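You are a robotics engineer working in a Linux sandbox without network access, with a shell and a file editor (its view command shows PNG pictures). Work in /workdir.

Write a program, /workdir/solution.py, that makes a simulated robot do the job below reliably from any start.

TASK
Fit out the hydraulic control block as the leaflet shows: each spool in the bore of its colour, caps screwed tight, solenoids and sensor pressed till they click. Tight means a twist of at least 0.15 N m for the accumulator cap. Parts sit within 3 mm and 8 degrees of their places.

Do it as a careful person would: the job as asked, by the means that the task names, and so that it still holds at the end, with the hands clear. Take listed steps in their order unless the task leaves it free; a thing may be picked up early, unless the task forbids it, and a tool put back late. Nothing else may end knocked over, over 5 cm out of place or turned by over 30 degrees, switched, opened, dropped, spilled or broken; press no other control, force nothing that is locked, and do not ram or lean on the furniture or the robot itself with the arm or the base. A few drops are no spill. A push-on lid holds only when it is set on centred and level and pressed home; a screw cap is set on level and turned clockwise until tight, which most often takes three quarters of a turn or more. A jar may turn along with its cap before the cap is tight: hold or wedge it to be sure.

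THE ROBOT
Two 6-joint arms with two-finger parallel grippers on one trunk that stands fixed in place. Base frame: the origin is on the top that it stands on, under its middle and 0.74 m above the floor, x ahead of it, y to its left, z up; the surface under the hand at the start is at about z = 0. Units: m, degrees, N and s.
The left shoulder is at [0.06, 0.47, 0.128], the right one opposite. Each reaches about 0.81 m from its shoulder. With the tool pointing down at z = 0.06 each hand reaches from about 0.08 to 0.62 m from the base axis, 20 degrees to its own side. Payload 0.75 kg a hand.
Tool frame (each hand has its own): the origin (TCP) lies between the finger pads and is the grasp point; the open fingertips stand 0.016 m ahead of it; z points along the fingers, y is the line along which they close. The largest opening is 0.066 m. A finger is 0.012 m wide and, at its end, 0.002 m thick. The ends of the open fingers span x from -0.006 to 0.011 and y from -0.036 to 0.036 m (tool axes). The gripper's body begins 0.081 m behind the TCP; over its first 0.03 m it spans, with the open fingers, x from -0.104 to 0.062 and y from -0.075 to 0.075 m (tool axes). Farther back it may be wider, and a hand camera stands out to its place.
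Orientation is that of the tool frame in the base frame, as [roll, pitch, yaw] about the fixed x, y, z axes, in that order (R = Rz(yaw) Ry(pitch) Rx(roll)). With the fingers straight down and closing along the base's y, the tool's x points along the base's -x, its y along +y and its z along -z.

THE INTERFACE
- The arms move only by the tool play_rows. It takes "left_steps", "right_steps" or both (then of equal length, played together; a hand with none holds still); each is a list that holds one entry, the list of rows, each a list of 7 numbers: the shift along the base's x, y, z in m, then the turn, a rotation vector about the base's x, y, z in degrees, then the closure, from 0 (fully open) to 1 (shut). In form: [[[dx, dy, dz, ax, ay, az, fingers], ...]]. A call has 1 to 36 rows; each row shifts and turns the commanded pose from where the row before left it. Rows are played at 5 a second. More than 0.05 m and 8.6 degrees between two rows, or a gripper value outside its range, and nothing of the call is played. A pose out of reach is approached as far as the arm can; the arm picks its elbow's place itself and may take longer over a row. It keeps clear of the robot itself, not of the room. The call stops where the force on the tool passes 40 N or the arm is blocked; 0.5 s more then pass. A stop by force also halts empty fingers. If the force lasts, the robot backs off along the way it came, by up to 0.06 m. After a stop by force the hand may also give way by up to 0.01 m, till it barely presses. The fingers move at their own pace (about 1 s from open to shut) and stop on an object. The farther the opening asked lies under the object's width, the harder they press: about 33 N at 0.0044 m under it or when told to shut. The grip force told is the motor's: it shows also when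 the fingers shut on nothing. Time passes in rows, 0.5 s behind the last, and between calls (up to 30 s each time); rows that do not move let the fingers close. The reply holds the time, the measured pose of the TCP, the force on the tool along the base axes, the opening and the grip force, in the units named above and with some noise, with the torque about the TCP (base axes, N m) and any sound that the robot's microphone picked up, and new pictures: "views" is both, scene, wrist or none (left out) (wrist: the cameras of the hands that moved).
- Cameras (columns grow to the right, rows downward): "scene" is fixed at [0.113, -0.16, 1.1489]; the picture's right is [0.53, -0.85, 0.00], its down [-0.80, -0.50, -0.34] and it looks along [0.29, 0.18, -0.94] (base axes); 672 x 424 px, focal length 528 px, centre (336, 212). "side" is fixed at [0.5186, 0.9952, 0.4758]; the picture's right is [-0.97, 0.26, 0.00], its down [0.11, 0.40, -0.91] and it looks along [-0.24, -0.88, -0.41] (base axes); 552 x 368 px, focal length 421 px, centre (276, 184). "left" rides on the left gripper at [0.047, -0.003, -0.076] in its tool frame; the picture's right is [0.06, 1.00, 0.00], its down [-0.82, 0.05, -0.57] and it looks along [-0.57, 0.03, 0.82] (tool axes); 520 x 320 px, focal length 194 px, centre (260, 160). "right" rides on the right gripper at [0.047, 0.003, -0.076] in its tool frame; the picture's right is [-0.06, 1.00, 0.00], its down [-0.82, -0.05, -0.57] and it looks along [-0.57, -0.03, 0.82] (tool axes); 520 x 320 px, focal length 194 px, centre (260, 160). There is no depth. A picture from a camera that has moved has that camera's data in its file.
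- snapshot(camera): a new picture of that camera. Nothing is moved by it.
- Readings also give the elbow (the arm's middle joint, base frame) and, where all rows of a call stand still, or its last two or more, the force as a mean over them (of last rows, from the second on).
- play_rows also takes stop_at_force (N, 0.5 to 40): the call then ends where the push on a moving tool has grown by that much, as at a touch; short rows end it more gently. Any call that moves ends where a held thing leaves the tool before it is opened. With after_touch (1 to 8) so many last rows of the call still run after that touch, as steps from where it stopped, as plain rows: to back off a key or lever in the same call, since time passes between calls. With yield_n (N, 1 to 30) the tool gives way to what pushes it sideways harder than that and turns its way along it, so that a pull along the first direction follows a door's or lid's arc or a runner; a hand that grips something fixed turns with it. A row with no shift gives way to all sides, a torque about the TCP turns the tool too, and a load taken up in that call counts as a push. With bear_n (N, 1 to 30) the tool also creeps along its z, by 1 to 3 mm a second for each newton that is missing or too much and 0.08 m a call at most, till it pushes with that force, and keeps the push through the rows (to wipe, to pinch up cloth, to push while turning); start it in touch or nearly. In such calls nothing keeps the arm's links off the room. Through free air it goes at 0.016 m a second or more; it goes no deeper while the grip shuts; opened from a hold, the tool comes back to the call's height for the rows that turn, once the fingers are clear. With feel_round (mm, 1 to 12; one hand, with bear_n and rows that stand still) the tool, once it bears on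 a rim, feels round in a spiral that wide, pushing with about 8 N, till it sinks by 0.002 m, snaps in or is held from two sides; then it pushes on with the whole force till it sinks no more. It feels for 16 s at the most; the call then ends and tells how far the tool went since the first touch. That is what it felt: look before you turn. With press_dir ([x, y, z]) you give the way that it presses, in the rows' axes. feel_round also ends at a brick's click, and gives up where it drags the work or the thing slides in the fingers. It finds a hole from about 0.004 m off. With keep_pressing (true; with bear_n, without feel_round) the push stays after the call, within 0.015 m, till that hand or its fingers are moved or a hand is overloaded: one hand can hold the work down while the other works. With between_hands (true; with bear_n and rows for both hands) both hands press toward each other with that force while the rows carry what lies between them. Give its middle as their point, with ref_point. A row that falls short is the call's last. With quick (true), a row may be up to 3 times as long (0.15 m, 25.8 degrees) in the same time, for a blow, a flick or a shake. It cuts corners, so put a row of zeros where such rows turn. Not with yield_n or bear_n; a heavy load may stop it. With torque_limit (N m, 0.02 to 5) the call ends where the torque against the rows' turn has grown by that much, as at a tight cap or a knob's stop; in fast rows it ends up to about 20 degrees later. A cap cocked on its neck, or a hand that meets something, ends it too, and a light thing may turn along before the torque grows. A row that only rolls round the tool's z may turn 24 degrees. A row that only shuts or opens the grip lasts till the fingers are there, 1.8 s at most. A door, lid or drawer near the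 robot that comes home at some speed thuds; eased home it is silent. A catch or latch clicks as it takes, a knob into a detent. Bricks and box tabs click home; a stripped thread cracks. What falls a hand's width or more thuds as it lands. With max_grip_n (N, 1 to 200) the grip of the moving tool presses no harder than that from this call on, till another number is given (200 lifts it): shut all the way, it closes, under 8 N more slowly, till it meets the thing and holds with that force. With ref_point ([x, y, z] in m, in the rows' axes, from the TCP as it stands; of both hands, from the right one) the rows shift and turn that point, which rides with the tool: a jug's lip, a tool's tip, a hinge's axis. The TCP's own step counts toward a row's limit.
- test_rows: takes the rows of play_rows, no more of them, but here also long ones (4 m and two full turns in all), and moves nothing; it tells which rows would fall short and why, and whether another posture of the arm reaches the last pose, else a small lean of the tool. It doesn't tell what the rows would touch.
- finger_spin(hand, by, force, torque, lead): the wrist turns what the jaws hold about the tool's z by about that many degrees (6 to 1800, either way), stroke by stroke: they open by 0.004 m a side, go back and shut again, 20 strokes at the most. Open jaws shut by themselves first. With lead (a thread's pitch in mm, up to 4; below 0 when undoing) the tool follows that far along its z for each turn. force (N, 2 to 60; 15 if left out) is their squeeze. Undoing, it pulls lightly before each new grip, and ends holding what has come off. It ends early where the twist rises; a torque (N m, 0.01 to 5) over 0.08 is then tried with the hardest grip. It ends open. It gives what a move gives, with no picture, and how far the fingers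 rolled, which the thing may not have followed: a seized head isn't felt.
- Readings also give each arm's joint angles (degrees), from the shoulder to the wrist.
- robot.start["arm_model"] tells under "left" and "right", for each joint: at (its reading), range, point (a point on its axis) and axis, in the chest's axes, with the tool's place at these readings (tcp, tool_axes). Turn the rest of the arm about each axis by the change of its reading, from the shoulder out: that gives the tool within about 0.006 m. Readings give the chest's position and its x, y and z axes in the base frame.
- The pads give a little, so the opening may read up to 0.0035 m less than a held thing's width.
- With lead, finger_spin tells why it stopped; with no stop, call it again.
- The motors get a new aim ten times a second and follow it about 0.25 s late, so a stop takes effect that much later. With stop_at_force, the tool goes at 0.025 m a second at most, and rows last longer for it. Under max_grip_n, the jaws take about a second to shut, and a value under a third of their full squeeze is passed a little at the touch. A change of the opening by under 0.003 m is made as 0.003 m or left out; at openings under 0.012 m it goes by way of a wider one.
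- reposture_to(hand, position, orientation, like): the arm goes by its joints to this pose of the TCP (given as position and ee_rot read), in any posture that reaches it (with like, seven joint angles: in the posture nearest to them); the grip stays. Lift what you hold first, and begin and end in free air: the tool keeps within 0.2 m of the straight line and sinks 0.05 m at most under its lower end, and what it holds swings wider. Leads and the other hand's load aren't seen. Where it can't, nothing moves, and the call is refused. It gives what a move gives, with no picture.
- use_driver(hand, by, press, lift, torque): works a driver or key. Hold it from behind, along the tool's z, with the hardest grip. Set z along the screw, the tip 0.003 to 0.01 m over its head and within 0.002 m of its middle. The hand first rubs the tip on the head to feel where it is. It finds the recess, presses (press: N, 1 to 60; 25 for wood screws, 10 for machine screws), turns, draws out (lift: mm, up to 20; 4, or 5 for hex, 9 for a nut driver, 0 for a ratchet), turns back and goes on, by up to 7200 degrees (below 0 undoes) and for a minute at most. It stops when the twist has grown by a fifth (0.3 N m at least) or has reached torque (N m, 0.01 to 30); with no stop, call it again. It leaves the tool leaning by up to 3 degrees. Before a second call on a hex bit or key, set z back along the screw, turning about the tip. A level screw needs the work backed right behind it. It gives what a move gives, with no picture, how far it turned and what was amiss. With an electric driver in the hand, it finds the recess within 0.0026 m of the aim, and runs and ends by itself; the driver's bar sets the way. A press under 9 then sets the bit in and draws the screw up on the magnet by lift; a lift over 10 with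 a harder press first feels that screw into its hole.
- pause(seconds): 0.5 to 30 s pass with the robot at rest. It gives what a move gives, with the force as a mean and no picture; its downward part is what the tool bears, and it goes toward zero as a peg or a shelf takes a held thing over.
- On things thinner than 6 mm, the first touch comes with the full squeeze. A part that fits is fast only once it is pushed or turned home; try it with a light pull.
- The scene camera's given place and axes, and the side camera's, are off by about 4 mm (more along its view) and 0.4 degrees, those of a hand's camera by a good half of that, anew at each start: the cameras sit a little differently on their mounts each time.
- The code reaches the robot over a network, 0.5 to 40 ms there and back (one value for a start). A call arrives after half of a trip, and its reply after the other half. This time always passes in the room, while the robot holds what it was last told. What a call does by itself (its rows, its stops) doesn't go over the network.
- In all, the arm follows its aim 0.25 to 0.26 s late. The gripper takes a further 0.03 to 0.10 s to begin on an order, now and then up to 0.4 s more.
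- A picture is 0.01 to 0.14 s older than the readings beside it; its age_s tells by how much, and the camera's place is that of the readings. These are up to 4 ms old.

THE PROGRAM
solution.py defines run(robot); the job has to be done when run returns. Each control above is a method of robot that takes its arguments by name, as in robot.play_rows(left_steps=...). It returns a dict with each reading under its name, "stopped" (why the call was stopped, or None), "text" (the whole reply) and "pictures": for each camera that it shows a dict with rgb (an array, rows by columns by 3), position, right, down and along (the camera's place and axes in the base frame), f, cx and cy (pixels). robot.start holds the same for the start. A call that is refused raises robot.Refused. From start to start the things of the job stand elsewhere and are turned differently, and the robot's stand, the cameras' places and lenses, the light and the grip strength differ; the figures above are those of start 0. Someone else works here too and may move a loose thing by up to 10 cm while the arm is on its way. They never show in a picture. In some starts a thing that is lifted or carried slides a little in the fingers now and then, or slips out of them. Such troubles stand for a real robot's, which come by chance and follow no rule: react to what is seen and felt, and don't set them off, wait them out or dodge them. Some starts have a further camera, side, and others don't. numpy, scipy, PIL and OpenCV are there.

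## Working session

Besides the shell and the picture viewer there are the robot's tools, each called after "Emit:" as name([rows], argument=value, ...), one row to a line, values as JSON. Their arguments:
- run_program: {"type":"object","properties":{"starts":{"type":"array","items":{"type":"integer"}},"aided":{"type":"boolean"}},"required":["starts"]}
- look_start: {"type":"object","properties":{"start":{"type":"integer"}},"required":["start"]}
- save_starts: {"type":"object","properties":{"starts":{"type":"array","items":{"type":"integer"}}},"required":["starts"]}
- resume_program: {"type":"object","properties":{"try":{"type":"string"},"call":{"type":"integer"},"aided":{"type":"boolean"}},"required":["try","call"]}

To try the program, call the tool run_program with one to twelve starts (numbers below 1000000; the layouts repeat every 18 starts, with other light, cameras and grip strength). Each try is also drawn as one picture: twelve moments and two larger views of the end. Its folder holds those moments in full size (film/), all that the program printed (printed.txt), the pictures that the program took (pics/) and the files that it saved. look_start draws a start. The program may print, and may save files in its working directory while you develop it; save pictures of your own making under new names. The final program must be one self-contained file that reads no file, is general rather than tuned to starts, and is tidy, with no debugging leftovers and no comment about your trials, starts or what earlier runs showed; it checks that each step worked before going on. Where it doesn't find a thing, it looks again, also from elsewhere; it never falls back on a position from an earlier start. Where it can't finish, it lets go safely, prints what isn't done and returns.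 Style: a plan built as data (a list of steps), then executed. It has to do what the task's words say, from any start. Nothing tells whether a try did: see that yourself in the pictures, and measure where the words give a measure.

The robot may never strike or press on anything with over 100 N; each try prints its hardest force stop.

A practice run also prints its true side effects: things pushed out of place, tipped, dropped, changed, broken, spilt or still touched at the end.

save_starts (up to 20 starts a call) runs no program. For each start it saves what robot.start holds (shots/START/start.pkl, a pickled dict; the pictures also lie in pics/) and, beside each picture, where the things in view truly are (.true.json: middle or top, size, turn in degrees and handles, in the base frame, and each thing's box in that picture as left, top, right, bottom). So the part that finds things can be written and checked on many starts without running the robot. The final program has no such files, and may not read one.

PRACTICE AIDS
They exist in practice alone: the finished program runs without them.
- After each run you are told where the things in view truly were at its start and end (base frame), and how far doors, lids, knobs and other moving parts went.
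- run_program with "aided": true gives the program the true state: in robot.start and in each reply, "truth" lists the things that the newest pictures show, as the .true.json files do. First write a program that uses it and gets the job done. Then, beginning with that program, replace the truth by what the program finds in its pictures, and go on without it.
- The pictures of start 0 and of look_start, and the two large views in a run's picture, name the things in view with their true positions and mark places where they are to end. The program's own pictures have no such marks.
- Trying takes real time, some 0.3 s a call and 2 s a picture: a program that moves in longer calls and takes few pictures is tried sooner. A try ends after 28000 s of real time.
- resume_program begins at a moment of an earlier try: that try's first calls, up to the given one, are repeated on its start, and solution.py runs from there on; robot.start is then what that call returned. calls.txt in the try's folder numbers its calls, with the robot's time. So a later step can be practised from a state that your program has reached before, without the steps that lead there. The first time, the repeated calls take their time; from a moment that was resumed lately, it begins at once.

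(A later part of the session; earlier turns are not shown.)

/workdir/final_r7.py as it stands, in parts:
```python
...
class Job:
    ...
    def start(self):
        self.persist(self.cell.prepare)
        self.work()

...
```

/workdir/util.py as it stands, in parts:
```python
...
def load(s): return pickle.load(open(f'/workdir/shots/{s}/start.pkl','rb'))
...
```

Emit:
run_program(starts=[90,91,92,93,94,95,96,97,98,99,100,101])

```text
start 90: the program ran to its end; ended at 2227 s after 1438 calls; force stops 0; side effects: none; picture: runs/031_start90/film.png
truly, at the start (base frame, m): valve spring middle [0.432, 0.517, 0.01], turned 69.0 degrees; red spool middle [0.507, 0.418, 0.017], turned -40.0 degrees; valve spring middle [0.618, 0.271, 0.01], turned -29.0 degrees; green spool middle [0.274, 0.301, 0.017], turned 58.0 degrees; valve spring middle [0.192, 0.188, 0.01], turned -171.0 degrees; blue spool middle [0.356, 0.541, 0.017], turned 148.0 degrees; valve spring middle [0.271, 0.145, 0.01], turned 42.0 degrees; gold spool middle [0.252, 0.025, 0.017], turned -82.0 degrees; accumulator spring middle [0.303, 0.184, 0.011], turned 165.0 degrees; accumulator piston middle [0.14, 0.287, 0.008], turned 96.0 degrees; accumulator spring middle [0.549, 0.456, 0.011], turned 24.0 degrees; accumulator piston middle [0.253, 0.512, 0.008], turned -50.0 degrees; oil strainer middle [0.469, -0.399, 0.018], turned 177.0 degrees; shift solenoid middle [0.186, 0.069, 0.014], turned 36.0 degrees; shift solenoid middle [0.148, -0.062, 0.014], turned 132.0 degrees; shift solenoid middle [0.48, -0.139, 0.014], turned -106.0 degrees
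truly, at the end (base frame, m): valve spring middle [0.406, 0.125, 0.023], turned 33.0 degrees; red spool middle [0.407, 0.125, 0.05], turned -58.0 degrees; green spool middle [0.407, 0.075, 0.05], turned 95.0 degrees; valve spring middle [0.406, 0.074, 0.023], turned -77.0 degrees; blue spool middle [0.407, 0.025, 0.05], turned -171.0 degrees; valve spring middle [0.407, 0.024, 0.023], turned -128.0 degrees; gold spool middle [0.407, -0.025, 0.05], turned -46.0 degrees; accumulator spring middle [0.353, -0.023, 0.041], turned -53.0 degrees; accumulator piston middle [0.353, 0.125, 0.06], turned 104.0 degrees; accumulator spring middle [0.352, 0.126, 0.041], turned -23.0 degrees; accumulator piston middle [0.353, -0.025, 0.06], turned 19.0 degrees; oil strainer middle [0.353, 0.075, 0.072], turned -14.0 degrees; shift solenoid middle [0.407, 0.125, 0.095], turned 32.0 degrees; shift solenoid middle [0.407, 0.025, 0.095], turned -126.0 degrees; shift solenoid middle [0.407, -0.025, 0.095], turned 158.0 degrees; shift solenoid middle [0.407, 0.075, 0.095], turned -174.0 degrees
The block is fitted out.

start 91: the program ran to its end; ended at 2006 s after 1107 calls; force stops 0; side effects: none; picture: runs/031_start91/film.png
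truly, at the start (base frame, m): valve spring middle [0.199, 0.261, 0.01], turned -90.0 degrees; red spool middle [0.511, -0.066, 0.017], turned 86.0 degrees; valve spring middle [0.594, 0.333, 0.01], turned -86.0 degrees; green spool middle [0.362, 0.507, 0.017], turned 33.0 degrees; valve spring middle [0.257, 0.132, 0.01], turned 93.0 degrees; blue spool middle [0.248, 0.187, 0.017], turned 101.0 degrees; valve spring middle [0.524, 0.105, 0.01], turned 14.0 degrees; gold spool middle [0.259, -0.029, 0.017], turned 89.0 degrees; accumulator spring middle [0.442, 0.137, 0.011], turned -146.0 degrees; accumulator piston middle [0.34, 0.138, 0.008], turned 166.0 degrees; accumulator spring middle [0.229, 0.395, 0.011], turned -60.0 degrees; accumulator piston middle [0.139, 0.269, 0.008], turned -99.0 degrees; oil strainer middle [0.512, -0.255, 0.018], turned 34.0 degrees; shift solenoid middle [0.224, 0.028, 0.014], turned -106.0 degrees; shift solenoid middle [0.419, -0.467, 0.014], turned -75.0 degrees; shift solenoid middle [0.161, -0.105, 0.014], turned 69.0 degrees
truly, at the end (base frame, m): valve spring middle [0.407, 0.075, 0.023], turned -167.0 degrees; valve spring middle [0.406, -0.025, 0.023], turned 153.0 degrees; green spool middle [0.406, 0.025, 0.05], turned -137.0 degrees; valve spring middle [0.407, 0.025, 0.023], turned 38.0 degrees; blue spool middle [0.407, -0.025, 0.05], turned -9.0 degrees; valve spring middle [0.406, -0.074, 0.023], turned 68.0 degrees; gold spool middle [0.407, -0.075, 0.05], turned 173.0 degrees; accumulator spring middle [0.353, -0.074, 0.041], turned -44.0 degrees; accumulator piston middle [0.353, -0.075, 0.06], turned -175.0 degrees; accumulator spring middle [0.351, 0.075, 0.041], turned -129.0 degrees; accumulator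 piston middle [0.352, 0.075, 0.06], turned -102.0 degrees; oil strainer middle [0.353, 0.025, 0.072], turned 134.0 degrees; shift solenoid middle [0.407, -0.075, 0.095], turned -50.0 degrees; shift solenoid middle [0.407, -0.025, 0.095], turned 166.0 degrees; shift solenoid middle [0.406, 0.075, 0.095], turned -74.0 degrees; shift solenoid middle [0.407, 0.025, 0.095], turned -75.0 degrees
The block is fitted out.

start 92: the program ran to its end; ended at 2021 s after 1618 calls; force stops 0; side effects: none; picture: runs/031_start92/film.png
truly, at the start (base frame, m): valve spring middle [0.474, 0.115, 0.01], turned 150.0 degrees; red spool middle [0.43, -0.018, 0.017], turned -68.0 degrees; valve spring middle [0.076, 0.236, 0.01], turned 123.0 degrees; green spool middle [0.475, 0.051, 0.017], turned 11.0 degrees; valve spring middle [0.21, -0.036, 0.01], turned 35.0 degrees; blue spool middle [0.229, -0.093, 0.017], turned 138.0 degrees; valve spring middle [0.433, 0.279, 0.01], turned -96.0 degrees; gold spool middle [0.215, 0.089, 0.017], turned 48.0 degrees; accumulator spring middle [0.461, 0.171, 0.011], turned 99.0 degrees; accumulator piston middle [0.146, -0.014, 0.008], turned -143.0 degrees; accumulator spring middle [0.119, 0.08, 0.011], turned 29.0 degrees; accumulator piston middle [0.344, 0.1, 0.008], turned -158.0 degrees; oil strainer middle [0.413, -0.204, 0.018], turned 137.0 degrees; shift solenoid middle [0.58, -0.22, 0.014], turned -13.0 degrees; shift solenoid middle [0.452, -0.394, 0.014], turned 62.0 degrees; shift solenoid middle [0.356, -0.47, 0.014], turned -108.0 degrees
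truly, at the end (base frame, m): red spool middle [0.357, 0.025, 0.05], turned -109.0 degrees; valve spring middle [0.356, -0.075, 0.023], turned -117.0 degrees; valve spring middle [0.356, -0.026, 0.023], turned -73.0 degrees; blue spool middle [0.357, -0.075, 0.05], turned 63.0 degrees; valve spring middle [0.356, 0.025, 0.023], turned -20.0 degrees; gold spool middle [0.356, -0.125, 0.05], turned 154.0 degrees; accumulator piston middle [0.302, -0.125, 0.06], turned -36.0 degrees; accumulator spring middle [0.301, -0.124, 0.041], turned 126.0 degrees; accumulator piston middle [0.303, 0.025, 0.06], turned -130.0 degrees; oil strainer middle [0.302, -0.025, 0.072], turned 122.0 degrees; shift solenoid middle [0.357, -0.075, 0.095], turned -39.0 degrees; shift solenoid middle [0.357, 0.025, 0.095], turned -56.0 degrees; shift solenoid middle [0.357, -0.125, 0.095], turned -45.0 degrees; shift solenoid middle [0.357, -0.025, 0.095], turned -41.0 degrees; accumulator cap middle [0.303, 0.025, 0.08], turned -103.0 degrees; accumulator cap middle [0.303, -0.125, 0.079], turned -30.0 degrees
The block is fitted out.

start 93: the program ran to its end; ended at 5 s after 3 calls; force stops 0; side effects: none; picture: runs/031_start93/film.png
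truly, at the start (base frame, m): valve spring middle [0.482, 0.318, 0.01], turned -109.0 degrees; red spool middle [0.527, 0.383, 0.017], turned -179.0 degrees; valve spring middle [0.079, 0.278, 0.01], turned 145.0 degrees; green spool middle [0.272, 0.273, 0.017], turned 162.0 degrees; valve spring middle [0.176, 0.066, 0.01], turned -119.0 degrees; blue spool middle [0.245, 0.165, 0.017], turned 138.0 degrees; valve spring middle [0.481, 0.224, 0.01], turned -61.0 degrees; gold spool middle [0.521, 0.313, 0.017], turned -64.0 degrees; accumulator spring middle [0.223, 0.316, 0.011], turned 26.0 degrees; accumulator piston middle [0.191, 0.166, 0.008], turned 30.0 degrees; accumulator spring middle [0.491, 0.489, 0.011], turned -114.0 degrees; accumulator piston middle [0.255, 0.433, 0.008], turned 25.0 degrees; oil strainer middle [0.505, 0.185, 0.018], turned 68.0 degrees; shift solenoid middle [0.497, 0.0, 0.014], turned -117.0 degrees; shift solenoid middle [0.171, -0.093, 0.014], turned 52.0 degrees; shift solenoid middle [0.476, -0.219, 0.014], turned 75.0 degrees
truly, at the end (base frame, m): valve spring middle [0.482, 0.318, 0.01], turned -109.0 degrees; red spool middle [0.527, 0.383, 0.017], turned -179.0 degrees; valve spring middle [0.079, 0.278, 0.01], turned 145.0 degrees; green spool middle [0.272, 0.273, 0.017], turned 162.0 degrees; valve spring middle [0.176, 0.066, 0.01], turned -119.0 degrees; blue spool middle [0.245, 0.165, 0.017], turned 138.0 degrees; valve spring middle [0.481, 0.224, 0.01], turned -61.0 degrees; gold spool middle [0.521, 0.313, 0.017], turned -64.0 degrees; accumulator spring middle [0.223, 0.316, 0.011], turned 26.0 degrees; accumulator piston middle [0.191, 0.166, 0.008], turned 30.0 degrees; accumulator spring middle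 [0.491, 0.489, 0.011], turned -114.0 degrees; accumulator piston middle [0.255, 0.433, 0.008], turned 25.0 degrees; oil strainer middle [0.505, 0.185, 0.018], turned 68.0 degrees; shift solenoid middle [0.497, 0.0, 0.014], turned -117.0 degrees; shift solenoid middle [0.171, -0.093, 0.014], turned 52.0 degrees; shift solenoid middle [0.476, -0.219, 0.014], turned 75.0 degrees
Stopped, because unsupported operand type(s) for -: 'float' and 'NoneType'.
Stopped, because unsupported operand type(s) for +: 'NoneType' and 'float'.
Not done: put in, accumulator spring, left accumulator bore.
Not done: put in, accumulator spring, right accumulator bore.
Not done: put in, piston, left accumulator bore.
Not done: put in, piston, right accumulator bore.
Not done: put in, cap, left accumulator bore.
Not done: screw tight, cap, left accumulator bore.
Not done: put in, cap, right accumulator bore.
Not done: screw tight, cap, right accumulator bore.
Not done: put in, valve spring, red bore.
Not done: put in, valve spring, green bore.
Not done: put in, valve spring, blue bore.
Not done: put in, valve spring, gold bore.
Not done: put in, red spool, red bore.
Not done: put in, green spool, green bore.
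Not done: put in, blue spool, blue bore.
Not done: put in, gold spool, gold bore.
Not done: put in, solenoid, red bore.
Not done: press home, solenoid, red bore.
Not done: put in, solenoid, green bore.
Not done: press home, solenoid, green bore.
Not done: put in, solenoid, blue bore.
Not done: press home, solenoid, blue bore.
Not done: put in, solenoid, gold bore.
Not done: press home, solenoid, gold bore.
Not done: put in, strainer, strainer bore.
Not done: push down, strainer, strainer bore.
Not done: put in, sensor, sensor bore.
Not done: press home, sensor, sensor bore.

start 94: the program ran to its end; ended at 2151 s after 1648 calls; force stops 0; side effects: none; picture: runs/031_start94/film.png
truly, at the start (base frame, m): valve spring middle [0.497, 0.352, 0.01], turned 37.0 degrees; red spool middle [0.31, 0.1, 0.017], turned 180.0 degrees; valve spring middle [0.222, 0.429, 0.01], turned -93.0 degrees; green spool middle [0.483, 0.12, 0.017], turned -80.0 degrees; valve spring middle [0.465, 0.064, 0.01], turned 88.0 degrees; blue spool middle [0.13, 0.203, 0.017], turned 176.0 degrees; valve spring middle [0.144, -0.11, 0.01], turned -8.0 degrees; gold spool middle [0.1, 0.251, 0.017], turned 80.0 degrees; accumulator spring middle [0.331, 0.379, 0.011], turned 160.0 degrees; accumulator piston middle [0.386, 0.422, 0.008], turned -170.0 degrees; accumulator spring middle [0.175, 0.082, 0.011], turned -86.0 degrees; accumulator piston middle [0.208, 0.024, 0.008], turned 81.0 degrees; oil strainer middle [0.177, -0.18, 0.018], turned 3.0 degrees; shift solenoid middle [0.217, -0.105, 0.014], turned -83.0 degrees; shift solenoid middle [0.451, -0.162, 0.014], turned 9.0 degrees; shift solenoid middle [0.287, -0.191, 0.014], turned 128.0 degrees
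truly, at the end (base frame, m): valve spring middle [0.356, -0.074, 0.023], turned -47.0 degrees; red spool middle [0.357, 0.025, 0.05], turned 16.0 degrees; valve spring middle [0.357, 0.026, 0.023], turned 154.0 degrees; green spool middle [0.356, -0.025, 0.05], turned -86.0 degrees; valve spring middle [0.357, -0.126, 0.023], turned 92.0 degrees; blue spool middle [0.357, -0.075, 0.05], turned -167.0 degrees; valve spring middle [0.356, -0.025, 0.023], turned -102.0 degrees; gold spool middle [0.356, -0.125, 0.05], turned -19.0 degrees; accumulator spring middle [0.302, 0.025, 0.041], turned 72.0 degrees; accumulator piston middle [0.303, 0.025, 0.06], turned 105.0 degrees; accumulator spring middle [0.302, -0.123, 0.041], turned 58.0 degrees; accumulator piston middle [0.303, -0.125, 0.06], turned 97.0 degrees; oil strainer middle [0.302, -0.025, 0.072], turned 80.0 degrees; shift solenoid middle [0.357, -0.075, 0.095], turned -40.0 degrees; shift solenoid middle [0.357, -0.025, 0.095], turned -8.0 degrees; shift solenoid middle [0.357, -0.125, 0.095], turned -99.0 degrees
The block is fitted out.

start 95: the program ran to its end; ended at 3059 s after 3211 calls; force stops 0; side effects: hb sensor is still touched; picture: runs/031_start95/film.png
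truly, at the start (base frame, m): valve spring middle [0.454, 0.299, 0.01], turned -19.0 degrees; red spool middle [0.113, 0.36, 0.017], turned 19.0 degrees; valve spring middle [0.04, 0.302, 0.01], turned -157.0 degrees; green spool middle [0.392, 0.354, 0.017], turned -82.0 degrees; valve spring middle [0.079, 0.174, 0.01], turned 32.0 degrees; blue spool middle [0.113, 0.205, 0.017], turned 10.0 degrees; valve spring middle [0.152, 0.072, 0.01], turned 140.0 degrees; gold spool middle [0.176, 0.124, 0.017], turned -128.0 degrees; accumulator spring middle [0.432, 0.379, 0.011], turned -122.0 degrees; accumulator piston middle [0.174, 0.019, 0.008], turned -96.0 degrees; accumulator spring middle [0.134, 0.275, 0.011], turned -159.0 degrees; accumulator piston middle [0.443, 0.147, 0.008], turned -50.0 degrees; oil strainer middle [0.444, -0.231, 0.018], turned -37.0 degrees; shift solenoid middle [0.162, -0.217, 0.018], turned -150.0 degrees; shift solenoid middle [0.266, -0.37, 0.018], turned -100.0 degrees; shift solenoid middle [0.157, -0.168, 0.014], turned -136.0 degrees
truly, at the end (base frame, m): valve spring middle [0.307, 0.125, 0.023], turned 31.0 degrees; red spool middle [0.306, 0.125, 0.05], turned -2.0 degrees; valve spring middle [0.307, 0.025, 0.023], turned -103.0 degrees; valve spring middle [0.307, -0.025, 0.023], turned 59.0 degrees; blue spool middle [0.307, 0.025, 0.05], turned 43.0 degrees; valve spring middle [0.307, 0.076, 0.023], turned 97.0 degrees; gold spool middle [0.306, -0.025, 0.05], turned 29.0 degrees; accumulator piston middle [0.253, -0.025, 0.06], turned -32.0 degrees; accumulator spring middle [0.252, 0.126, 0.041], turned -149.0 degrees; oil strainer middle [0.252, 0.075, 0.072], turned -129.0 degrees; shift solenoid middle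 [0.306, 0.075, 0.095], turned 0.0 degrees; shift solenoid middle [0.306, 0.125, 0.095], turned -96.0 degrees; shift solenoid middle [0.306, 0.025, 0.095], turned 57.0 degrees; shift solenoid middle [0.306, -0.025, 0.095], turned 35.0 degrees; accumulator cap middle [0.252, -0.025, 0.079], turned 175.0 degrees; accumulator cap middle [0.252, 0.125, 0.08], turned 87.0 degrees
Trying again, because the sensor didn't go into its bore.
Trying again, because the sensor didn't go into its bore.
Trying again, because no sensor was found that a hand can take.
Trying again, because there is no place to lay the sensor down.
Trying again, because there is no place to lay the sensor down.
Trying again, because there is no place to lay the sensor down.
Trying again, because there is no place to lay the sensor down.
Trying again, because there is no place to lay the sensor down.
Stopped, because there is no place to lay the sensor down.
Trying again, because there is no place to lay the sensor down.
Stopped, because there is no place to lay the sensor down.
Not done: put in, sensor, sensor bore.
Not done: press home, sensor, sensor bore.

start 96: the program ran to its end; ended at 2133 s after 1367 calls; force stops 0; side effects: none; picture: runs/031_start96/film.png
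truly, at the start (base frame, m): valve spring middle [0.468, 0.416, 0.01], turned 159.0 degrees; red spool middle [0.336, 0.438, 0.017], turned 155.0 degrees; valve spring middle [0.503, 0.339, 0.01], turned -158.0 degrees; green spool middle [0.394, 0.504, 0.017], turned 171.0 degrees; valve spring middle [0.298, 0.432, 0.01], turned -179.0 degrees; blue spool middle [0.238, 0.458, 0.017], turned 137.0 degrees; valve spring middle [0.23, -0.027, 0.01], turned 43.0 degrees; gold spool middle [0.551, 0.238, 0.017], turned -23.0 degrees; accumulator spring middle [0.5, 0.233, 0.011], turned -11.0 degrees; accumulator piston middle [0.573, 0.009, 0.008], turned -67.0 degrees; accumulator spring middle [0.223, 0.337, 0.011], turned -165.0 degrees; accumulator piston middle [0.225, 0.176, 0.008], turned 140.0 degrees; oil strainer middle [0.559, -0.314, 0.018], turned 16.0 degrees; shift solenoid middle [0.469, -0.03, 0.014], turned 86.0 degrees; shift solenoid middle [0.526, -0.125, 0.014], turned -46.0 degrees; shift solenoid middle [0.316, -0.432, 0.014], turned -59.0 degrees
truly, at the end (base frame, m): valve spring middle [0.408, 0.025, 0.023], turned -18.0 degrees; red spool middle [0.407, 0.075, 0.05], turned -150.0 degrees; valve spring middle [0.407, 0.075, 0.023], turned -93.0 degrees; green spool middle [0.407, 0.025, 0.05], turned 3.0 degrees; valve spring middle [0.407, -0.075, 0.023], turned -50.0 degrees; blue spool middle [0.407, -0.025, 0.05], turned -68.0 degrees; valve spring middle [0.406, -0.024, 0.023], turned 132.0 degrees; gold spool middle [0.407, -0.075, 0.05], turned -147.0 degrees; accumulator spring middle [0.352, 0.076, 0.041], turned -10.0 degrees; accumulator piston middle [0.352, -0.075, 0.06], turned -132.0 degrees; accumulator spring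 middle [0.351, -0.075, 0.041], turned 26.0 degrees; accumulator piston middle [0.352, 0.075, 0.06], turned 127.0 degrees; oil strainer middle [0.353, 0.025, 0.072], turned 110.0 degrees; shift solenoid middle [0.407, -0.025, 0.095], turned -179.0 degrees; shift solenoid middle [0.407, 0.025, 0.095], turned 160.0 degrees; shift solenoid middle [0.407, 0.075, 0.095], turned -158.0 degrees
The block is fitted out.

start 97: the program ran to its end; ended at 1844 s after 1022 calls; force stops 0; side effects: none; picture: runs/031_start97/film.png
truly, at the start (base frame, m): valve spring middle [0.36, 0.499, 0.01], turned 127.0 degrees; red spool middle [0.375, 0.275, 0.017], turned -155.0 degrees; valve spring middle [0.268, 0.608, 0.01], turned -85.0 degrees; green spool middle [0.315, 0.458, 0.017], turned 116.0 degrees; blue spool middle [0.328, 0.239, 0.017], turned 69.0 degrees; valve spring middle [0.129, 0.233, 0.01], turned 30.0 degrees; gold spool middle [0.34, 0.277, 0.017], turned 165.0 degrees; accumulator spring middle [0.055, 0.14, 0.011], turned -120.0 degrees; accumulator piston middle [0.056, 0.223, 0.008], turned -13.0 degrees; accumulator spring middle [0.366, 0.385, 0.011], turned 108.0 degrees; accumulator piston middle [0.277, 0.283, 0.012], turned 100.0 degrees; oil strainer middle [0.08, 0.012, 0.018], turned 123.0 degrees; shift solenoid middle [0.393, -0.237, 0.014], turned 7.0 degrees; shift solenoid middle [0.438, -0.053, 0.014], turned -155.0 degrees; shift solenoid middle [0.23, -0.306, 0.014], turned -20.0 degrees; shift solenoid middle [0.363, -0.109, 0.014], turned 118.0 degrees
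truly, at the end (base frame, m): red spool middle [0.257, 0.225, 0.05], turned -127.0 degrees; green spool middle [0.257, 0.175, 0.05], turned 72.0 degrees; valve spring middle [0.257, 0.075, 0.023], turned -124.0 degrees; gold spool middle [0.257, 0.075, 0.05], turned 153.0 degrees; accumulator spring middle [0.203, 0.225, 0.041], turned 92.0 degrees; oil strainer middle [0.203, 0.175, 0.072], turned 34.0 degrees; shift solenoid middle [0.257, 0.175, 0.095], turned 14.0 degrees; shift solenoid middle [0.257, 0.075, 0.095], turned -41.0 degrees; shift solenoid middle [0.257, 0.125, 0.095], turned -98.0 degrees; shift solenoid middle [0.257, 0.225, 0.095], turned -4.0 degrees; accumulator cap middle [0.203, 0.075, 0.08], turned 14.0 degrees; accumulator cap middle [0.203, 0.225, 0.079], turned 83.0 degrees; temperature sensor middle [0.203, 0.125, 0.083], turned 93.0 degrees; small spares bin middle [0.553, -0.42, 0.038], turned -91.0 degrees; leaflet middle [0.524, 0.221, 0.133], turned -95.0 degrees; small spares bin middle [0.553, -0.3, 0.038], turned -89.0 degrees
The block is fitted out.

start 98: the program ran to its end; ended at 2129 s after 1421 calls; force stops 0; side effects: none; picture: runs/031_start98/film.png
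truly, at the start (base frame, m): valve spring middle [0.357, 0.34, 0.01], turned -83.0 degrees; red spool middle [0.231, -0.138, 0.017], turned 28.0 degrees; valve spring middle [0.424, 0.332, 0.01], turned 23.0 degrees; green spool middle [0.487, 0.054, 0.017], turned -138.0 degrees; valve spring middle [0.117, 0.078, 0.01], turned 15.0 degrees; blue spool middle [0.375, 0.385, 0.017], turned -84.0 degrees; valve spring middle [0.529, -0.028, 0.01], turned 40.0 degrees; gold spool middle [0.532, 0.033, 0.017], turned -166.0 degrees; accumulator spring middle [0.527, 0.2, 0.011], turned 59.0 degrees; accumulator piston middle [0.264, -0.032, 0.008], turned 11.0 degrees; accumulator spring middle [0.094, 0.129, 0.011], turned 120.0 degrees; accumulator piston middle [0.481, 0.011, 0.008], turned 16.0 degrees; oil strainer middle [0.213, 0.066, 0.018], turned -61.0 degrees; shift solenoid middle [0.348, -0.523, 0.014], turned 146.0 degrees; shift solenoid middle [0.301, -0.241, 0.014], turned -36.0 degrees; shift solenoid middle [0.256, -0.415, 0.014], turned -94.0 degrees
truly, at the end (base frame, m): red spool middle [0.407, -0.025, 0.05], turned -104.0 degrees; valve spring middle [0.407, -0.075, 0.023], turned -15.0 degrees; blue spool middle [0.407, -0.125, 0.05], turned 155.0 degrees; valve spring middle [0.407, -0.125, 0.023], turned 106.0 degrees; gold spool middle [0.407, -0.176, 0.05], turned -159.0 degrees; accumulator spring middle [0.351, -0.025, 0.041], turned 50.0 degrees; accumulator piston middle [0.353, -0.025, 0.06], turned -119.0 degrees; accumulator spring middle [0.351, -0.176, 0.041], turned 163.0 degrees; oil strainer middle [0.353, -0.075, 0.072], turned -9.0 degrees; shift solenoid middle [0.407, -0.175, 0.095], turned -64.0 degrees; shift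 solenoid middle [0.407, -0.125, 0.095], turned -45.0 degrees; shift solenoid middle [0.407, -0.075, 0.095], turned -62.0 degrees; shift solenoid middle [0.407, -0.025, 0.095], turned -66.0 degrees; accumulator cap middle [0.353, -0.175, 0.079], turned 81.0 degrees; accumulator cap middle [0.353, -0.025, 0.079], turned -114.0 degrees; temperature sensor middle [0.353, -0.125, 0.083], turned 107.0 degrees
The block is fitted out.

start 99: the program ran to its end; ended at 2085 s after 1796 calls; force stops 0; side effects: none; picture: runs/031_start99/film.png
truly, at the start (base frame, m): valve spring middle [0.107, 0.34, 0.01], turned 31.0 degrees; red spool middle [0.446, 0.423, 0.017], turned 156.0 degrees; valve spring middle [0.465, 0.067, 0.01], turned -104.0 degrees; green spool middle [0.463, 0.196, 0.017], turned 81.0 degrees; valve spring middle [0.461, 0.028, 0.01], turned -97.0 degrees; blue spool middle [0.163, 0.038, 0.017], turned -142.0 degrees; valve spring middle [0.447, 0.159, 0.01], turned -100.0 degrees; gold spool middle [0.224, 0.059, 0.017], turned -55.0 degrees; accumulator spring middle [0.518, 0.353, 0.011], turned -142.0 degrees; accumulator piston middle [0.183, -0.026, 0.008], turned 27.0 degrees; accumulator spring middle [0.27, 0.441, 0.011], turned 164.0 degrees; accumulator piston middle [0.076, 0.158, 0.008], turned -172.0 degrees; oil strainer middle [0.262, -0.506, 0.018], turned -142.0 degrees; shift solenoid middle [0.193, -0.098, 0.014], turned -53.0 degrees; shift solenoid middle [0.466, -0.146, 0.014], turned 28.0 degrees; shift solenoid middle [0.211, -0.238, 0.018], turned -176.0 degrees
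truly, at the end (base frame, m): valve spring middle [0.357, 0.025, 0.023], turned 137.0 degrees; red spool middle [0.357, 0.024, 0.05], turned -159.0 degrees; valve spring middle [0.357, -0.125, 0.023], turned -43.0 degrees; green spool middle [0.357, -0.025, 0.05], turned -49.0 degrees; valve spring middle [0.357, -0.075, 0.023], turned -44.0 degrees; blue spool middle [0.357, -0.075, 0.05], turned -96.0 degrees; valve spring middle [0.356, -0.025, 0.023], turned 156.0 degrees; gold spool middle [0.357, -0.125, 0.05], turned 12.0 degrees; accumulator spring middle [0.301, 0.024, 0.041], turned 104.0 degrees; accumulator piston middle [0.302, 0.024, 0.06], turned -107.0 degrees; accumulator spring middle [0.302, -0.124, 0.041], turned -94.0 degrees; accumulator piston middle [0.303, -0.125, 0.06], turned -94.0 degrees; oil strainer middle [0.302, -0.025, 0.072], turned -150.0 degrees; shift solenoid middle [0.357, -0.075, 0.095], turned -44.0 degrees; shift solenoid middle [0.357, -0.125, 0.095], turned -9.0 degrees; shift solenoid middle [0.357, 0.025, 0.095], turned -63.0 degrees
Trying again, because the right arm was stopped in row 6 (right hand): the held thing left the tool; the commanded pose is now the measured one.
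The block is fitted out.

start 100: the program ran to its end; ended at 2073 s after 1546 calls; force stops 0; side effects: none; picture: runs/031_start100/film.png
truly, at the start (base frame, m): valve spring middle [0.377, 0.425, 0.01], turned 43.0 degrees; red spool middle [0.429, 0.608, 0.017], turned 105.0 degrees; valve spring middle [0.121, 0.587, 0.01], turned 86.0 degrees; green spool middle [0.242, 0.561, 0.017], turned -54.0 degrees; valve spring middle [0.326, 0.465, 0.016], turned 99.0 degrees; blue spool middle [0.177, 0.583, 0.017], turned -57.0 degrees; valve spring middle [0.128, 0.174, 0.01], turned -171.0 degrees; gold spool middle [0.26, 0.307, 0.017], turned -121.0 degrees; accumulator spring middle [0.415, 0.298, 0.011], turned 19.0 degrees; accumulator piston middle [0.406, 0.377, 0.008], turned -5.0 degrees; accumulator spring middle [0.387, 0.182, 0.011], turned -7.0 degrees; accumulator piston middle [0.173, 0.241, 0.008], turned -19.0 degrees; oil strainer middle [0.422, 0.032, 0.018], turned 99.0 degrees; shift solenoid middle [0.359, -0.286, 0.014], turned -96.0 degrees; shift solenoid middle [0.079, 0.082, 0.014], turned 119.0 degrees; shift solenoid middle [0.5, -0.073, 0.014], turned -70.0 degrees
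truly, at the end (base frame, m): valve spring middle [0.307, 0.175, 0.023], turned 33.0 degrees; red spool middle [0.307, 0.225, 0.05], turned 35.0 degrees; valve spring middle [0.307, 0.226, 0.023], turned -12.0 degrees; green spool middle [0.306, 0.175, 0.05], turned -160.0 degrees; valve spring middle [0.306, 0.076, 0.023], turned 106.0 degrees; blue spool middle [0.306, 0.125, 0.05], turned -151.0 degrees; valve spring middle [0.306, 0.125, 0.023], turned 154.0 degrees; gold spool middle [0.307, 0.075, 0.05], turned -74.0 degrees; accumulator spring middle [0.251, 0.075, 0.041], turned 39.0 degrees; accumulator piston middle [0.253, 0.075, 0.06], turned -2.0 degrees; oil strainer middle [0.253, 0.175, 0.072], turned -45.0 degrees; shift solenoid middle [0.307, 0.225, 0.095], turned 76.0 degrees; shift solenoid middle [0.306, 0.075, 0.095], turned -127.0 degrees; shift solenoid middle [0.307, 0.125, 0.095], turned -133.0 degrees; shift solenoid middle [0.307, 0.175, 0.095], turned -24.0 degrees; accumulator cap middle [0.252, 0.075, 0.08], turned 34.0 degrees
The block is fitted out.

start 101: the program ran to its end; ended at 2103 s after 1378 calls; force stops 0; side effects: none; picture: runs/031_start101/film.png
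truly, at the start (base frame, m): valve spring middle [0.316, 0.494, 0.01], turned 71.0 degrees; red spool middle [0.223, 0.152, 0.017], turned -139.0 degrees; valve spring middle [0.506, 0.106, 0.01], turned -158.0 degrees; green spool middle [0.189, 0.22, 0.017], turned 128.0 degrees; valve spring middle [0.113, 0.286, 0.01], turned -179.0 degrees; blue spool middle [0.472, 0.23, 0.017], turned -175.0 degrees; valve spring middle [0.24, 0.453, 0.01], turned 162.0 degrees; gold spool middle [0.245, 0.038, 0.017], turned 48.0 degrees; accumulator spring middle [0.546, 0.246, 0.011], turned 155.0 degrees; accumulator piston middle [0.554, 0.326, 0.008], turned -29.0 degrees; accumulator spring middle [0.236, 0.1, 0.011], turned -52.0 degrees; accumulator piston middle [0.505, 0.369, 0.008], turned 131.0 degrees; oil strainer middle [0.565, -0.22, 0.018], turned -35.0 degrees; shift solenoid middle [0.195, 0.029, 0.014], turned 87.0 degrees; shift solenoid middle [0.11, -0.186, 0.014], turned 135.0 degrees; shift solenoid middle [0.582, -0.305, 0.014], turned -147.0 degrees
truly, at the end (base frame, m): red spool middle [0.406, 0.075, 0.05], turned -23.0 degrees; valve spring middle [0.407, -0.075, 0.023], turned -113.0 degrees; green spool middle [0.407, 0.025, 0.05], turned -97.0 degrees; blue spool middle [0.406, -0.025, 0.05], turned -93.0 degrees; gold spool middle [0.407, -0.075, 0.05], turned 28.0 degrees; accumulator spring middle [0.352, -0.074, 0.041], turned 162.0 degrees; accumulator piston middle [0.353, -0.075, 0.06], turned 156.0 degrees; accumulator spring middle [0.353, 0.076, 0.041], turned -22.0 degrees; accumulator piston middle [0.352, 0.075, 0.06], turned 124.0 degrees; oil strainer middle [0.353, 0.025, 0.072], turned -14.0 degrees; shift solenoid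 middle [0.406, 0.075, 0.095], turned 50.0 degrees; shift solenoid middle [0.406, -0.075, 0.095], turned -16.0 degrees; shift solenoid middle [0.406, 0.025, 0.095], turned -61.0 degrees; shift solenoid middle [0.406, -0.025, 0.095], turned -60.0 degrees; accumulator cap middle [0.352, -0.075, 0.08], turned -165.0 degrees; accumulator cap middle [0.352, 0.075, 0.08], turned 10.0 degrees
Trying again, because the blue spool has stuck in the mouth of its bore.
The block is fitted out.
```

```bash
cd /workdir; cat runs/031_start93/calls.txt | cut -c1-400; cat src/j_cell.py
```

```text
1 0.8 s reposture_to
2 4.3 s play_rows
3 5.1 s reposture_to


# ---------------------------------------------------------------- the work cell

BELIEVED = 0.38
# Ways to look at a point: the tool's tilt in degrees and the row of the picture that shows the point.
GLANCES = ((0, 70), (20, 70), (45, 70), (0, 130), (0, 190), (-20, 130))


def nearest_first(start, postures):
    left, tour = list(postures), [start]
    while left:
        tour.append(left.pop(int(np.argmin([np.abs(q - tour[-1]).max() for q in left]))))
    return tour[1:]


def block_tour(arm, block, solids, count, seed):
    """Postures, as unlike as can be, from which the hand camera sees the block."""
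    rng = np.random.default_rng(seed)
    shape, found = hand_shape(OPENING), []
    for _ in range(500):
        spot = on_block(block, [0.01, rng.uniform(-0.05, 0.05), BLOCK_TOP])
        azimuth, tilt, distance, row = rng.uniform([-np.pi, 0, 0.15, 60], [np.pi, 42 * DEG, 0.25, 100])
        q = arm.solve(*arm.aim(spot, azimuth, tilt, distance, row))
        if q is not None and arm.room(q, shape, solids) > 0.03:
            found.append(q)
    if len(found) <= count:
        return found
    scaled, chosen = found / np.std(found, 0), [0]
    while len(chosen) < count:
        chosen.append(np.linalg.norm(scaled[:, None] - scaled[chosen], axis=-1).min(1).argmax())
    return [found[i] for i in chosen]


def bench_tour(arm, solids, swing=0.0):
    """Postures from which the hand camera sees the arm's half of the bench."""
    shape, found = hand_shape(OPENING), []
    for radius, tilt in ((0.19, -12), (0.3, -3), (0.4, 5), (0.48, 20)):
        for waist in (-50, -20, 10, 40, 68):
            azimuth = (waist * DEG - swing) * arm.kinematics.signs[0]
            spot = arm.kinematics.shoulder * [1, 1, 0] + radius * heading(azimuth)
            options = (arm.solve(spot + UP * z, tool_axes(azimuth, tilt * DEG)) for z in (0.19, 0.24, 0.3))
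            q = next((q for q in options if q is not None and arm.room(q, shape, solids) > 0.025), None)
            if q is not None and abs(spot[1]) < 0.66:
                found.append(q)
    return found


def lookouts(arm, point, solids, clutter, count, distances):
    """Postures that show a point from close by and from unlike directions."""
    shape, options = hand_shape(OPENING), []
    for azimuth, (tilt, row), distance in product(np.arange(0, 360, 30) * DEG, GLANCES, distances):
        position, axes = arm.aim(point, azimuth, tilt * DEG, distance, row)
        q = arm.solve(position, axes)
        if q is not None:
            eye = arm.calibration.camera(position, axes)[0]
            steepness = (-4 if ground_under(point) else 3) * unit(eye - point)[2]
            options.append((q, eye, strain(q, axes) + distance / 0.03 + steepness))
    if not options:
        return []
    postures, eyes, costs = map(np.array, zip(*options))
    sights = (eyes - point) / np.linalg.norm(eyes - point, axis=1, keepdims=True)
    costs += 20 * blocked(eyes, point + 0.03 * sights, solids)
    seen, chosen = [], []
    while len(chosen) < count and np.isfinite(costs).any():
        alike = sum(12 * np.clip((sights @ sight - 0.6) / 0.4, 0, 1) ** 2 for sight in seen)
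        best = np.argmin(costs + alike + np.abs(postures - ([arm.joints] + chosen)[-1]).max(1))
        costs[best] = np.inf
        if arm.room(postures[best], shape, solids + clutter) > 8 * MM:
            chosen.append(postures[best])
            seen.append(sights[best])
    return chosen


class Cell:
    """The robot and what it knows of the things around it.

    `tall` are the solids that may hide a part, `loose` has each loose part with the share of it that fitted its
    pictures, and `fitted` the part that stands out of each bore. `sought` tells which kinds may still lie about."""

    def __init__(self, robot, sought):
        self.link, self.sought = Link(robot), sought
        self.arms = [Arm(self.link, hand) for hand in HANDS]
        self.tall = self.robot = robot_solids([arm.kinematics.shoulder for arm in self.arms])
        self.block, self.trays, self.casts = None, [], {}
        self.loose, self.fitted, self.close_ups = {}, {}, []
        self.margin, self.clutter = 25 * MM, [CLUTTER]

    def mouth(self, bore):
        return on_block(self.block, BORES[bore])

    def fit(self, kind, bore):
        """Notes a part that has gone into its bore, if it stays in sight."""
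        if kind.seat:
            self.fitted[bore] = Part.entered(kind, self.mouth(bore), kind.seat)

    def believes(self, part):
        """Whether a loose part is more than a shadow or a hole, which have no vivid colour and fit poorly."""
        return self.loose[part] > BELIEVED or any(colour in HUES for colour in part.kind.colours)

    def solids(self, without=None):
        parts = (part for part in (*self.loose, *self.fitted.values()) if part is not without)
        return self.tall + self.trays + [solid for part in parts for solid in part.solids()]

    def move(self, arm, q):
        shape, solids = hand_shape(arm.gap, arm.load), self.solids()
        for margin in (self.margin, self.margin / 2):
            way = arm.route(q, shape, solids, self.clutter, margin)
            if way:
                return arm.follow(way)
        raise NoWay(f"there is no free way for the {arm.hand} arm")

    def park(self, arm):
        q = arm.kinematics.inverse(arm.kinematics.shoulder * [1, 0.96, 0] + [0.27, 0, 0.2], tool_axes(0))
        if np.abs(q - arm.joints).max() > 5 * DEG:
            self.move(arm, q)

    def travel(self, arm, q):
        """Takes one arm to a posture, with the other one out of the way."""
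        for other in self.arms:
            if other is not arm:
                self.park(other)
        self.move(arm, q)

    def tour(self, arm, postures):
        """Pictures from those of the postures that the arm can get to."""
        arm.grip(OPENING)
        views = []
        for q in nearest_first(arm.joints, postures):
            try:
                self.travel(arm, q)
            except NoWay:
                continue
            views.append(arm.look())
        return views

    def labelled(self, view, ground):
        label_pixels(view, self.casts[view.hand])
        if ground:
            return hide_all_but_top(view, self.block, self.fitted.values())
        return hide_furniture(view, self.tall, self.trays, self.fitted.values())

    def nearest_arm(self, point):
        return min(self.arms, key=lambda arm: arm.radius(point))

    def spot_block(self):
        """The block's rough pose, as most of the cameras agree on it."""
        views = [View.of(picture) for picture in self.link.robot.start["pictures"].values()]
        for arm in self.arms:
            self.park(arm)
        views += [View.of(self.link.call("snapshot", camera=camera)["pictures"][camera])
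                  for camera in self.link.robot.start["pictures"] if camera not in HANDS]
        for arm in (None, *self.arms):
            if arm is not None:
                spots = (np.array([x, 0.3 * arm.kinematics.shoulder[1], 0.27]) for x in (0.2, 0.35))
                postures = (arm.solve(spot, tool_axes(0)) for spot in spots)
                views += self.tour(arm, [q for q in postures if q is not None])
            poses = np.array([pose for pose in map(find_block, views) if pose is not None]).reshape(-1, 3)
            agree = (np.abs(poses[:, None] - poses) < [0.035, 0.035, 0.25]).all(-1)
            if agree.sum(1).max(initial=0) >= 2:
                return np.median(poses[agree[agree.sum(1).argmax()]], 0)
        raise Trouble("the block wasn't found")

    def prepare(self):
        """Finds the block, calibrates the arms on it and maps the bench."""
        self.block, views = self.spot_block(), []
        for seed in range(3):
            keep_out = [leaflet_solid(self.block[0] + 0.14, self.block[1], 0, 0.8)]
            self.tall = self.robot + block_solids(self.block) + keep_out
            for arm in self.arms:
                views += self.tour(arm, block_tour(arm, self.block, self.solids() + [CLUTTER], 12, seed))
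            self.block, fixes, misses = calibrate({arm.hand: arm.calibration for arm in self.arms}, self.block, views)
            P('cal', self.block, len(fixes), misses)  # dev
            if all(sum(fix.view.hand == hand and miss < 5 for fix, miss in zip(fixes, misses)) >= 7 for hand in HANDS):
                break
        else:
            raise Trouble("the arms couldn't be calibrated on the block")
        for arm in self.arms[::-1]:
            views += self.tour(arm, bench_tour(arm, self.solids() + [CLUTTER]))
        self.casts = {hand: colour_cast([view for view in views if view.hand == hand]) for hand in HANDS}
        for view in views:
            label_pixels(view, self.casts[view.hand])
        self.trays = find_trays(views, self.block)
        self.tall = self.robot + block_solids(self.block) + (find_backdrop(views, self.block) or keep_out)
        self.margin = 12 * MM
        self.update(views, *self.bench, 0.0, self.sought())

    @property
    def bench(self):
        """The corners of the area where parts are looked for."""
        return np.array([-0.05, -0.68]), np.array([self.block[0] + 0.33, 0.68])

    @property
    def ledges(self):
        """The low things that a part may lean on."""
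        return self.trays + block_solids(self.block)[-1:]

    def update(self, views, low, high, ground, kinds):
        """Takes the loose parts between two corners of the bench or the block from these views, and returns them."""
        views = [self.labelled(view, ground) for view in views]
        for part in list(self.loose):
            inside = ground_under(part.centre) == ground and ((part.centre[:2] > low) & (part.centre[:2] < high)).all()
            if inside and best_views(views, part.centre):
                del self.loose[part]
        for view, part in product(views, self.loose):
            hide_part(view, part)
        found = find_parts(views, low - 0.01, high + 0.01, ground, self.ledges, kinds)
        P('   found', '; '.join('%s %s z%.2f s%.2f' % (p.kind.name, (p.centre * 1e3).round(), p.axis[2], s) for p, s in found.items()))  # dev
        if ground:
            fits = [settle(part, views) for part in list(found)[:3]]
            P('   on top', [((p.centre * 1e3).round(1), p.axis, round(f)) for p, f in fits], [(t['name'], t['centre'], t.get('tilt')) for t in last_truth() if t.get('centre', [0, 0, 0])[2] > 0.077 and 'tilt' in t])  # dev
            found = {part: 1.0 for part, fit in sorted(fits, key=lambda fit: -fit[1])[:1] if fit > 27}
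        self.loose.update(found)
        return list(found)

    def inspect(self, arm, point, reach, count, kind):
        """Looks closely round a point of the bench for any parts, or of the block for one of a kind. Returns them."""
        distances, ground = np.array([0.09, 0.12, 0.15]) + reach, ground_under(point)
        self.clutter = [CLUTTER, Solid.standing(*self.block, BLOCK_HALF, ground + CLUTTER_HEIGHT)]
        try:
            postures = lookouts(arm, point, self.solids(), self.clutter, count + (ground > 0), distances)
            self.close_ups = self.tour(arm, postures)
        finally:
            self.clutter = [CLUTTER]
        if not self.close_ups:
            return []
        kinds = [kind] if ground else self.sought()
        return self.update(self.close_ups, point[:2] - reach, point[:2] + reach, ground, kinds)

    def survey(self, swing):
        """Looks over the whole bench, from places that are swung aside by this angle."""
        views = []
        for arm in self.arms:
            views += self.tour(arm, bench_tour(arm, self.solids() + [CLUTTER], swing))
        self.update(views, *self.bench, 0.0, self.sought())
```

View /workdir/runs/031_start95/film.png

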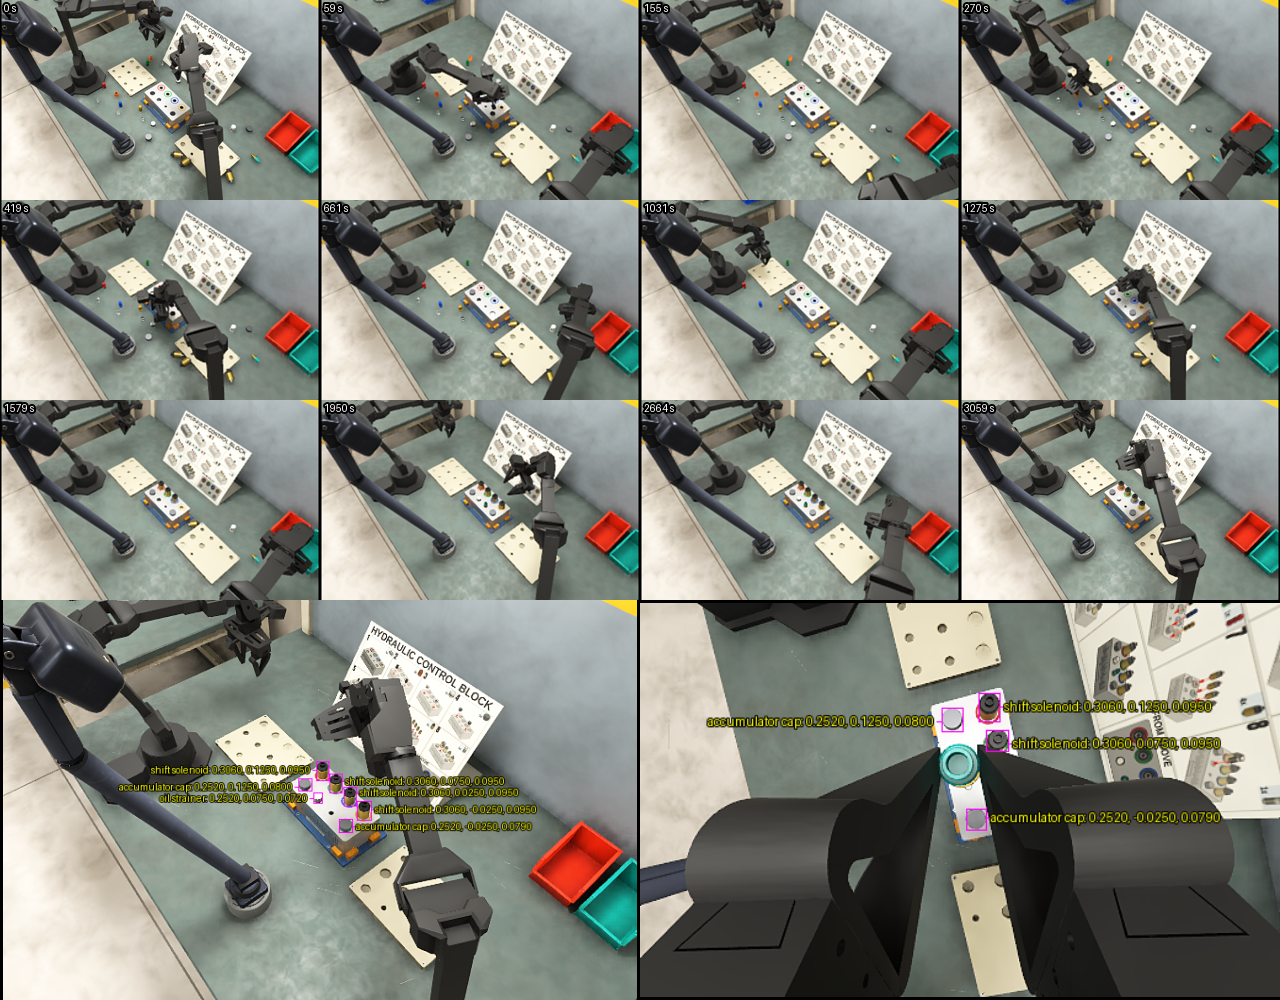

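Emit:
save_starts(starts=[93,95,99,101])

```text
shots/93: start.pkl, pics/000_scene.true.json, pics/000_right.true.json, pics/000_left.true.json, pics/000_side.true.json
shots/95: start.pkl, pics/000_scene.true.json, pics/000_right.true.json, pics/000_left.true.json, pics/000_side.true.json
shots/99: start.pkl, pics/000_scene.true.json, pics/000_right.true.json, pics/000_left.true.json, pics/000_side.true.json
shots/101: start.pkl, pics/000_scene.true.json, pics/000_right.true.json, pics/000_left.true.json, pics/000_side.true.json
```

```bash
cd /workdir; python3 - <<'E'
import pickle
s=pickle.load(open('shots/93/start.pkl','rb'))
for k,v in s.items():
    if k not in('pictures','text'): print(k,v)
E
cat rl2.py; ls runs/031_start93 runs/031_start93/*; ls runs/031_start95; cat runs/031_start93/printed.txt | head -5
```

```text
stopped None
time_s 0.0
left_position [0.3003, 0.2922, 0.3385]
left_ee_rot [179.6, -0.4, -180.0]
left_ft_force [0.1, -0.2, -0.4]
left_ft_torque [-0.02, 0.0, 0.02]
left_finger_gap 0.0659
left_grasp_force 0.1
left_joint angles [36.6, -7.5, 0.0, 77.0, -0.1, 111.1, 36.5]
left_elbow [0.076, 0.458, 0.4331]
right_position [0.2897, -0.0112, 0.2468]
right_ee_rot [-179.6, -0.2, 180.0]
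right_ft_force [0.1, -1.4, -0.8]
right_ft_torque [0.06, -0.05, -0.03]
right_finger_gap 0.0659
right_grasp_force 0.2
right_joint angles [63.4, 45.0, 0.0, 15.3, 0.1, 120.2, 63.4]
right_elbow [0.174, -0.2431, 0.298]
chest position [-0.0001, -0.0, 0.128]
chest axes [[1.0, 0.0, 0.0], [0.0, 1.0, 0.0], [0.0, 0.0, 1.0]]
arm_model {'left': {'at': [36.55, -7.53, 0.0, 77.03, -0.06, 111.06, 36.53], 'range': [[-175.0, 175.0], [-104.0, 70.0], [0.0, 0.0], [2.0, 178.0], [-175.0, 175.0], [-105.0, 126.0], [-175.0, 175.0]], 'point': [[0.06, 0.47, -0.048], [0.06, 0.47, 0.0], [0.06, 0.47, 0.0], [0.0759, 0.4582, 0.3053], [0.2263, 0.3467, 0.3753], [0.3016, 0.2909, 0.4103], [0.3008, 0.2916, 0.3056]], 'axis': [[0.0, 0.0, -1.0], [0.5955, 0.8033, 0.0], [0.0, 0.0, 0.0], [0.5955, 0.8033, 0.0], [-0.7524, 0.5578, -0.3502], [0.5953, 0.8035, 0.001], [0.0072, -0.0066, 1.0]], 'slides': [False, False, False, False, False, False, False], 'tcp': [0.3002, 0.2922, 0.2106], 'tool_axes': [[-1.0, -0.0008, 0.0064], [-0.0008, 1.0, 0.0066], [-0.0064, 0.0066, -1.0]]}, 'right': {'at': [63.39, 45.03, 0.0, 15.27, 0.06, 120.23, 63.36], 'range': [[-175.0, 175.0], [-104.0, 70.0], [0.0, 0.0], [2.0, 178.0], [-175.0, 175.0], [-105.0, 126.0], [-175.0, 175.0]], 'point': [[0.06, -0.47, -0.048], [0.06, -0.47, 0.0], [0.06, -0.47, 0.0], [0.1739, -0.2426, 0.1699], [0.2517, -0.0873, 0.269], [0.2906, -0.0096, 0.3186], [0.2901, -0.0104, 0.2138]], 'axis': [[0.0, 0.0, 1.0], [-0.8941, 0.4479, 0.0], [0.0, 0.0, 0.0], [-0.8941, 0.4479, 0.0], [0.389, 0.7767, 0.4954], [-0.8943, 0.4474, 0.0009], [-0.005, -0.0078, -1.0]], 'slides': [False, False, False, False, False, False, False], 'tcp': [0.2897, -0.0112, 0.1188], 'tool_axes': [[-1.0, -0.0002, 0.0042], [-0.0003, 1.0, -0.0078], [-0.0042, -0.0078, -1.0]]}}
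"""offline helpers for runs of the final build (pictures only)"""
exec(open('/workdir/rl.py').read())
import os
class Fin:
    def __init__(s,run,start):
        s.dir=f'/workdir/runs/{run}_start{start}';s.start=pickle.load(open(f'/workdir/shots/{start}/start.pkl','rb'))
        s.files={int(f.split('/')[-1].split('_')[0]):f for f in glob.glob(s.dir+'/pics/*.png') if f.endswith(('left.png','right.png')) and '/000_' not in f}
        s.ids=sorted(s.files)
        class R: start=s.start;Refused=KeyError
        s.j=Job(R,PLAN);s.c=s.j.cell;s.arms={a.hand:a for a in s.c.arms}
        s.calls=[l.split() for l in open(s.dir+'/calls.txt')]
    def raw(s,i,gap=OPENING):
        f=s.files[i];d=json.load(open(f[:-3]+'json'));d['rgb']=np.array(Image.open(f).convert('RGB'));v=View.of(d);v.hand=f.split('_')[-1][:-4];a=s.arms[v.hand]
        R=v.axes@a.calibration.mount[1].T;v.joints=a.kinematics.inverse(v.position-R@a.calibration.mount[0],R);v.gap=gap;v.id=i;v.arm=a
        return a.calibration.prepare(v)
    def prepare(s,last):
        c=s.c;p=s.dir+'/prep.pkl'
        if os.path.exists(p): restore(s.j,pickle.load(open(p,'rb')));return
        V=[s.raw(i) for i in s.ids if i<=last];P0=[find_block(v) for v in V[:8]];c.block=np.median([b for b in P0 if b is not None],0)
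        c.block,fx,mi=calibrate({h:a.calibration for h,a in s.arms.items()},c.block,V[:26]);print(c.block,mi)
        for v in V: v.arm.calibration.prepare(v)
        c.casts={h:colour_cast([v for v in V if v.hand==h]) for h in HANDS}
        for v in V: label_pixels(v,c.casts[v.hand])
        c.trays=find_trays(V,c.block);c.tall=c.robot+block_solids(c.block)+find_backdrop(V,c.block);c.margin=12*MM;c.update(V,*c.bench,0.0,c.sought())
        pickle.dump(dump(s.j),open(p,'wb'))
    def trace(s,a,b):
        for i in s.ids:
            if a<=i<=b:
                v=s.raw(i);p,R=v.arm.calibration.tool(v.joints);print(i,v.hand[0],(p*1e3).round().astype(int),'tilt%.0f'%np.degrees(np.arccos(-R[2,2])),end=' | ')
        print()
runs/031_start93/calls.txt
runs/031_start93/film.png
runs/031_start93/printed.txt
runs/031_start93/solution.py

runs/031_start93:
calls.txt
film
film.png
pics
printed.txt
solution.py

runs/031_start93/film:
00_0s.png
01_0s.png
02_0s.png
03_5s.png
04_5s.png
05_5s.png
06_5s.png
07_5s.png
08_5s.png
09_5s.png
10_5s.png
11_5s.png

runs/031_start93/pics:
000_left.json
000_left.png
000_right.json
000_right.png
000_scene.json
000_scene.png
000_side.json
000_side.png
calls.txt
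film
film.png
pics
printed.txt
solution.py
Stopped, because unsupported operand type(s) for -: 'float' and 'NoneType'.
Stopped, because unsupported operand type(s) for +: 'NoneType' and 'float'.
Not done: put in, accumulator spring, left accumulator bore.
Not done: put in, accumulator spring, right accumulator bore.
Not done: put in, piston, left accumulator bore.
```

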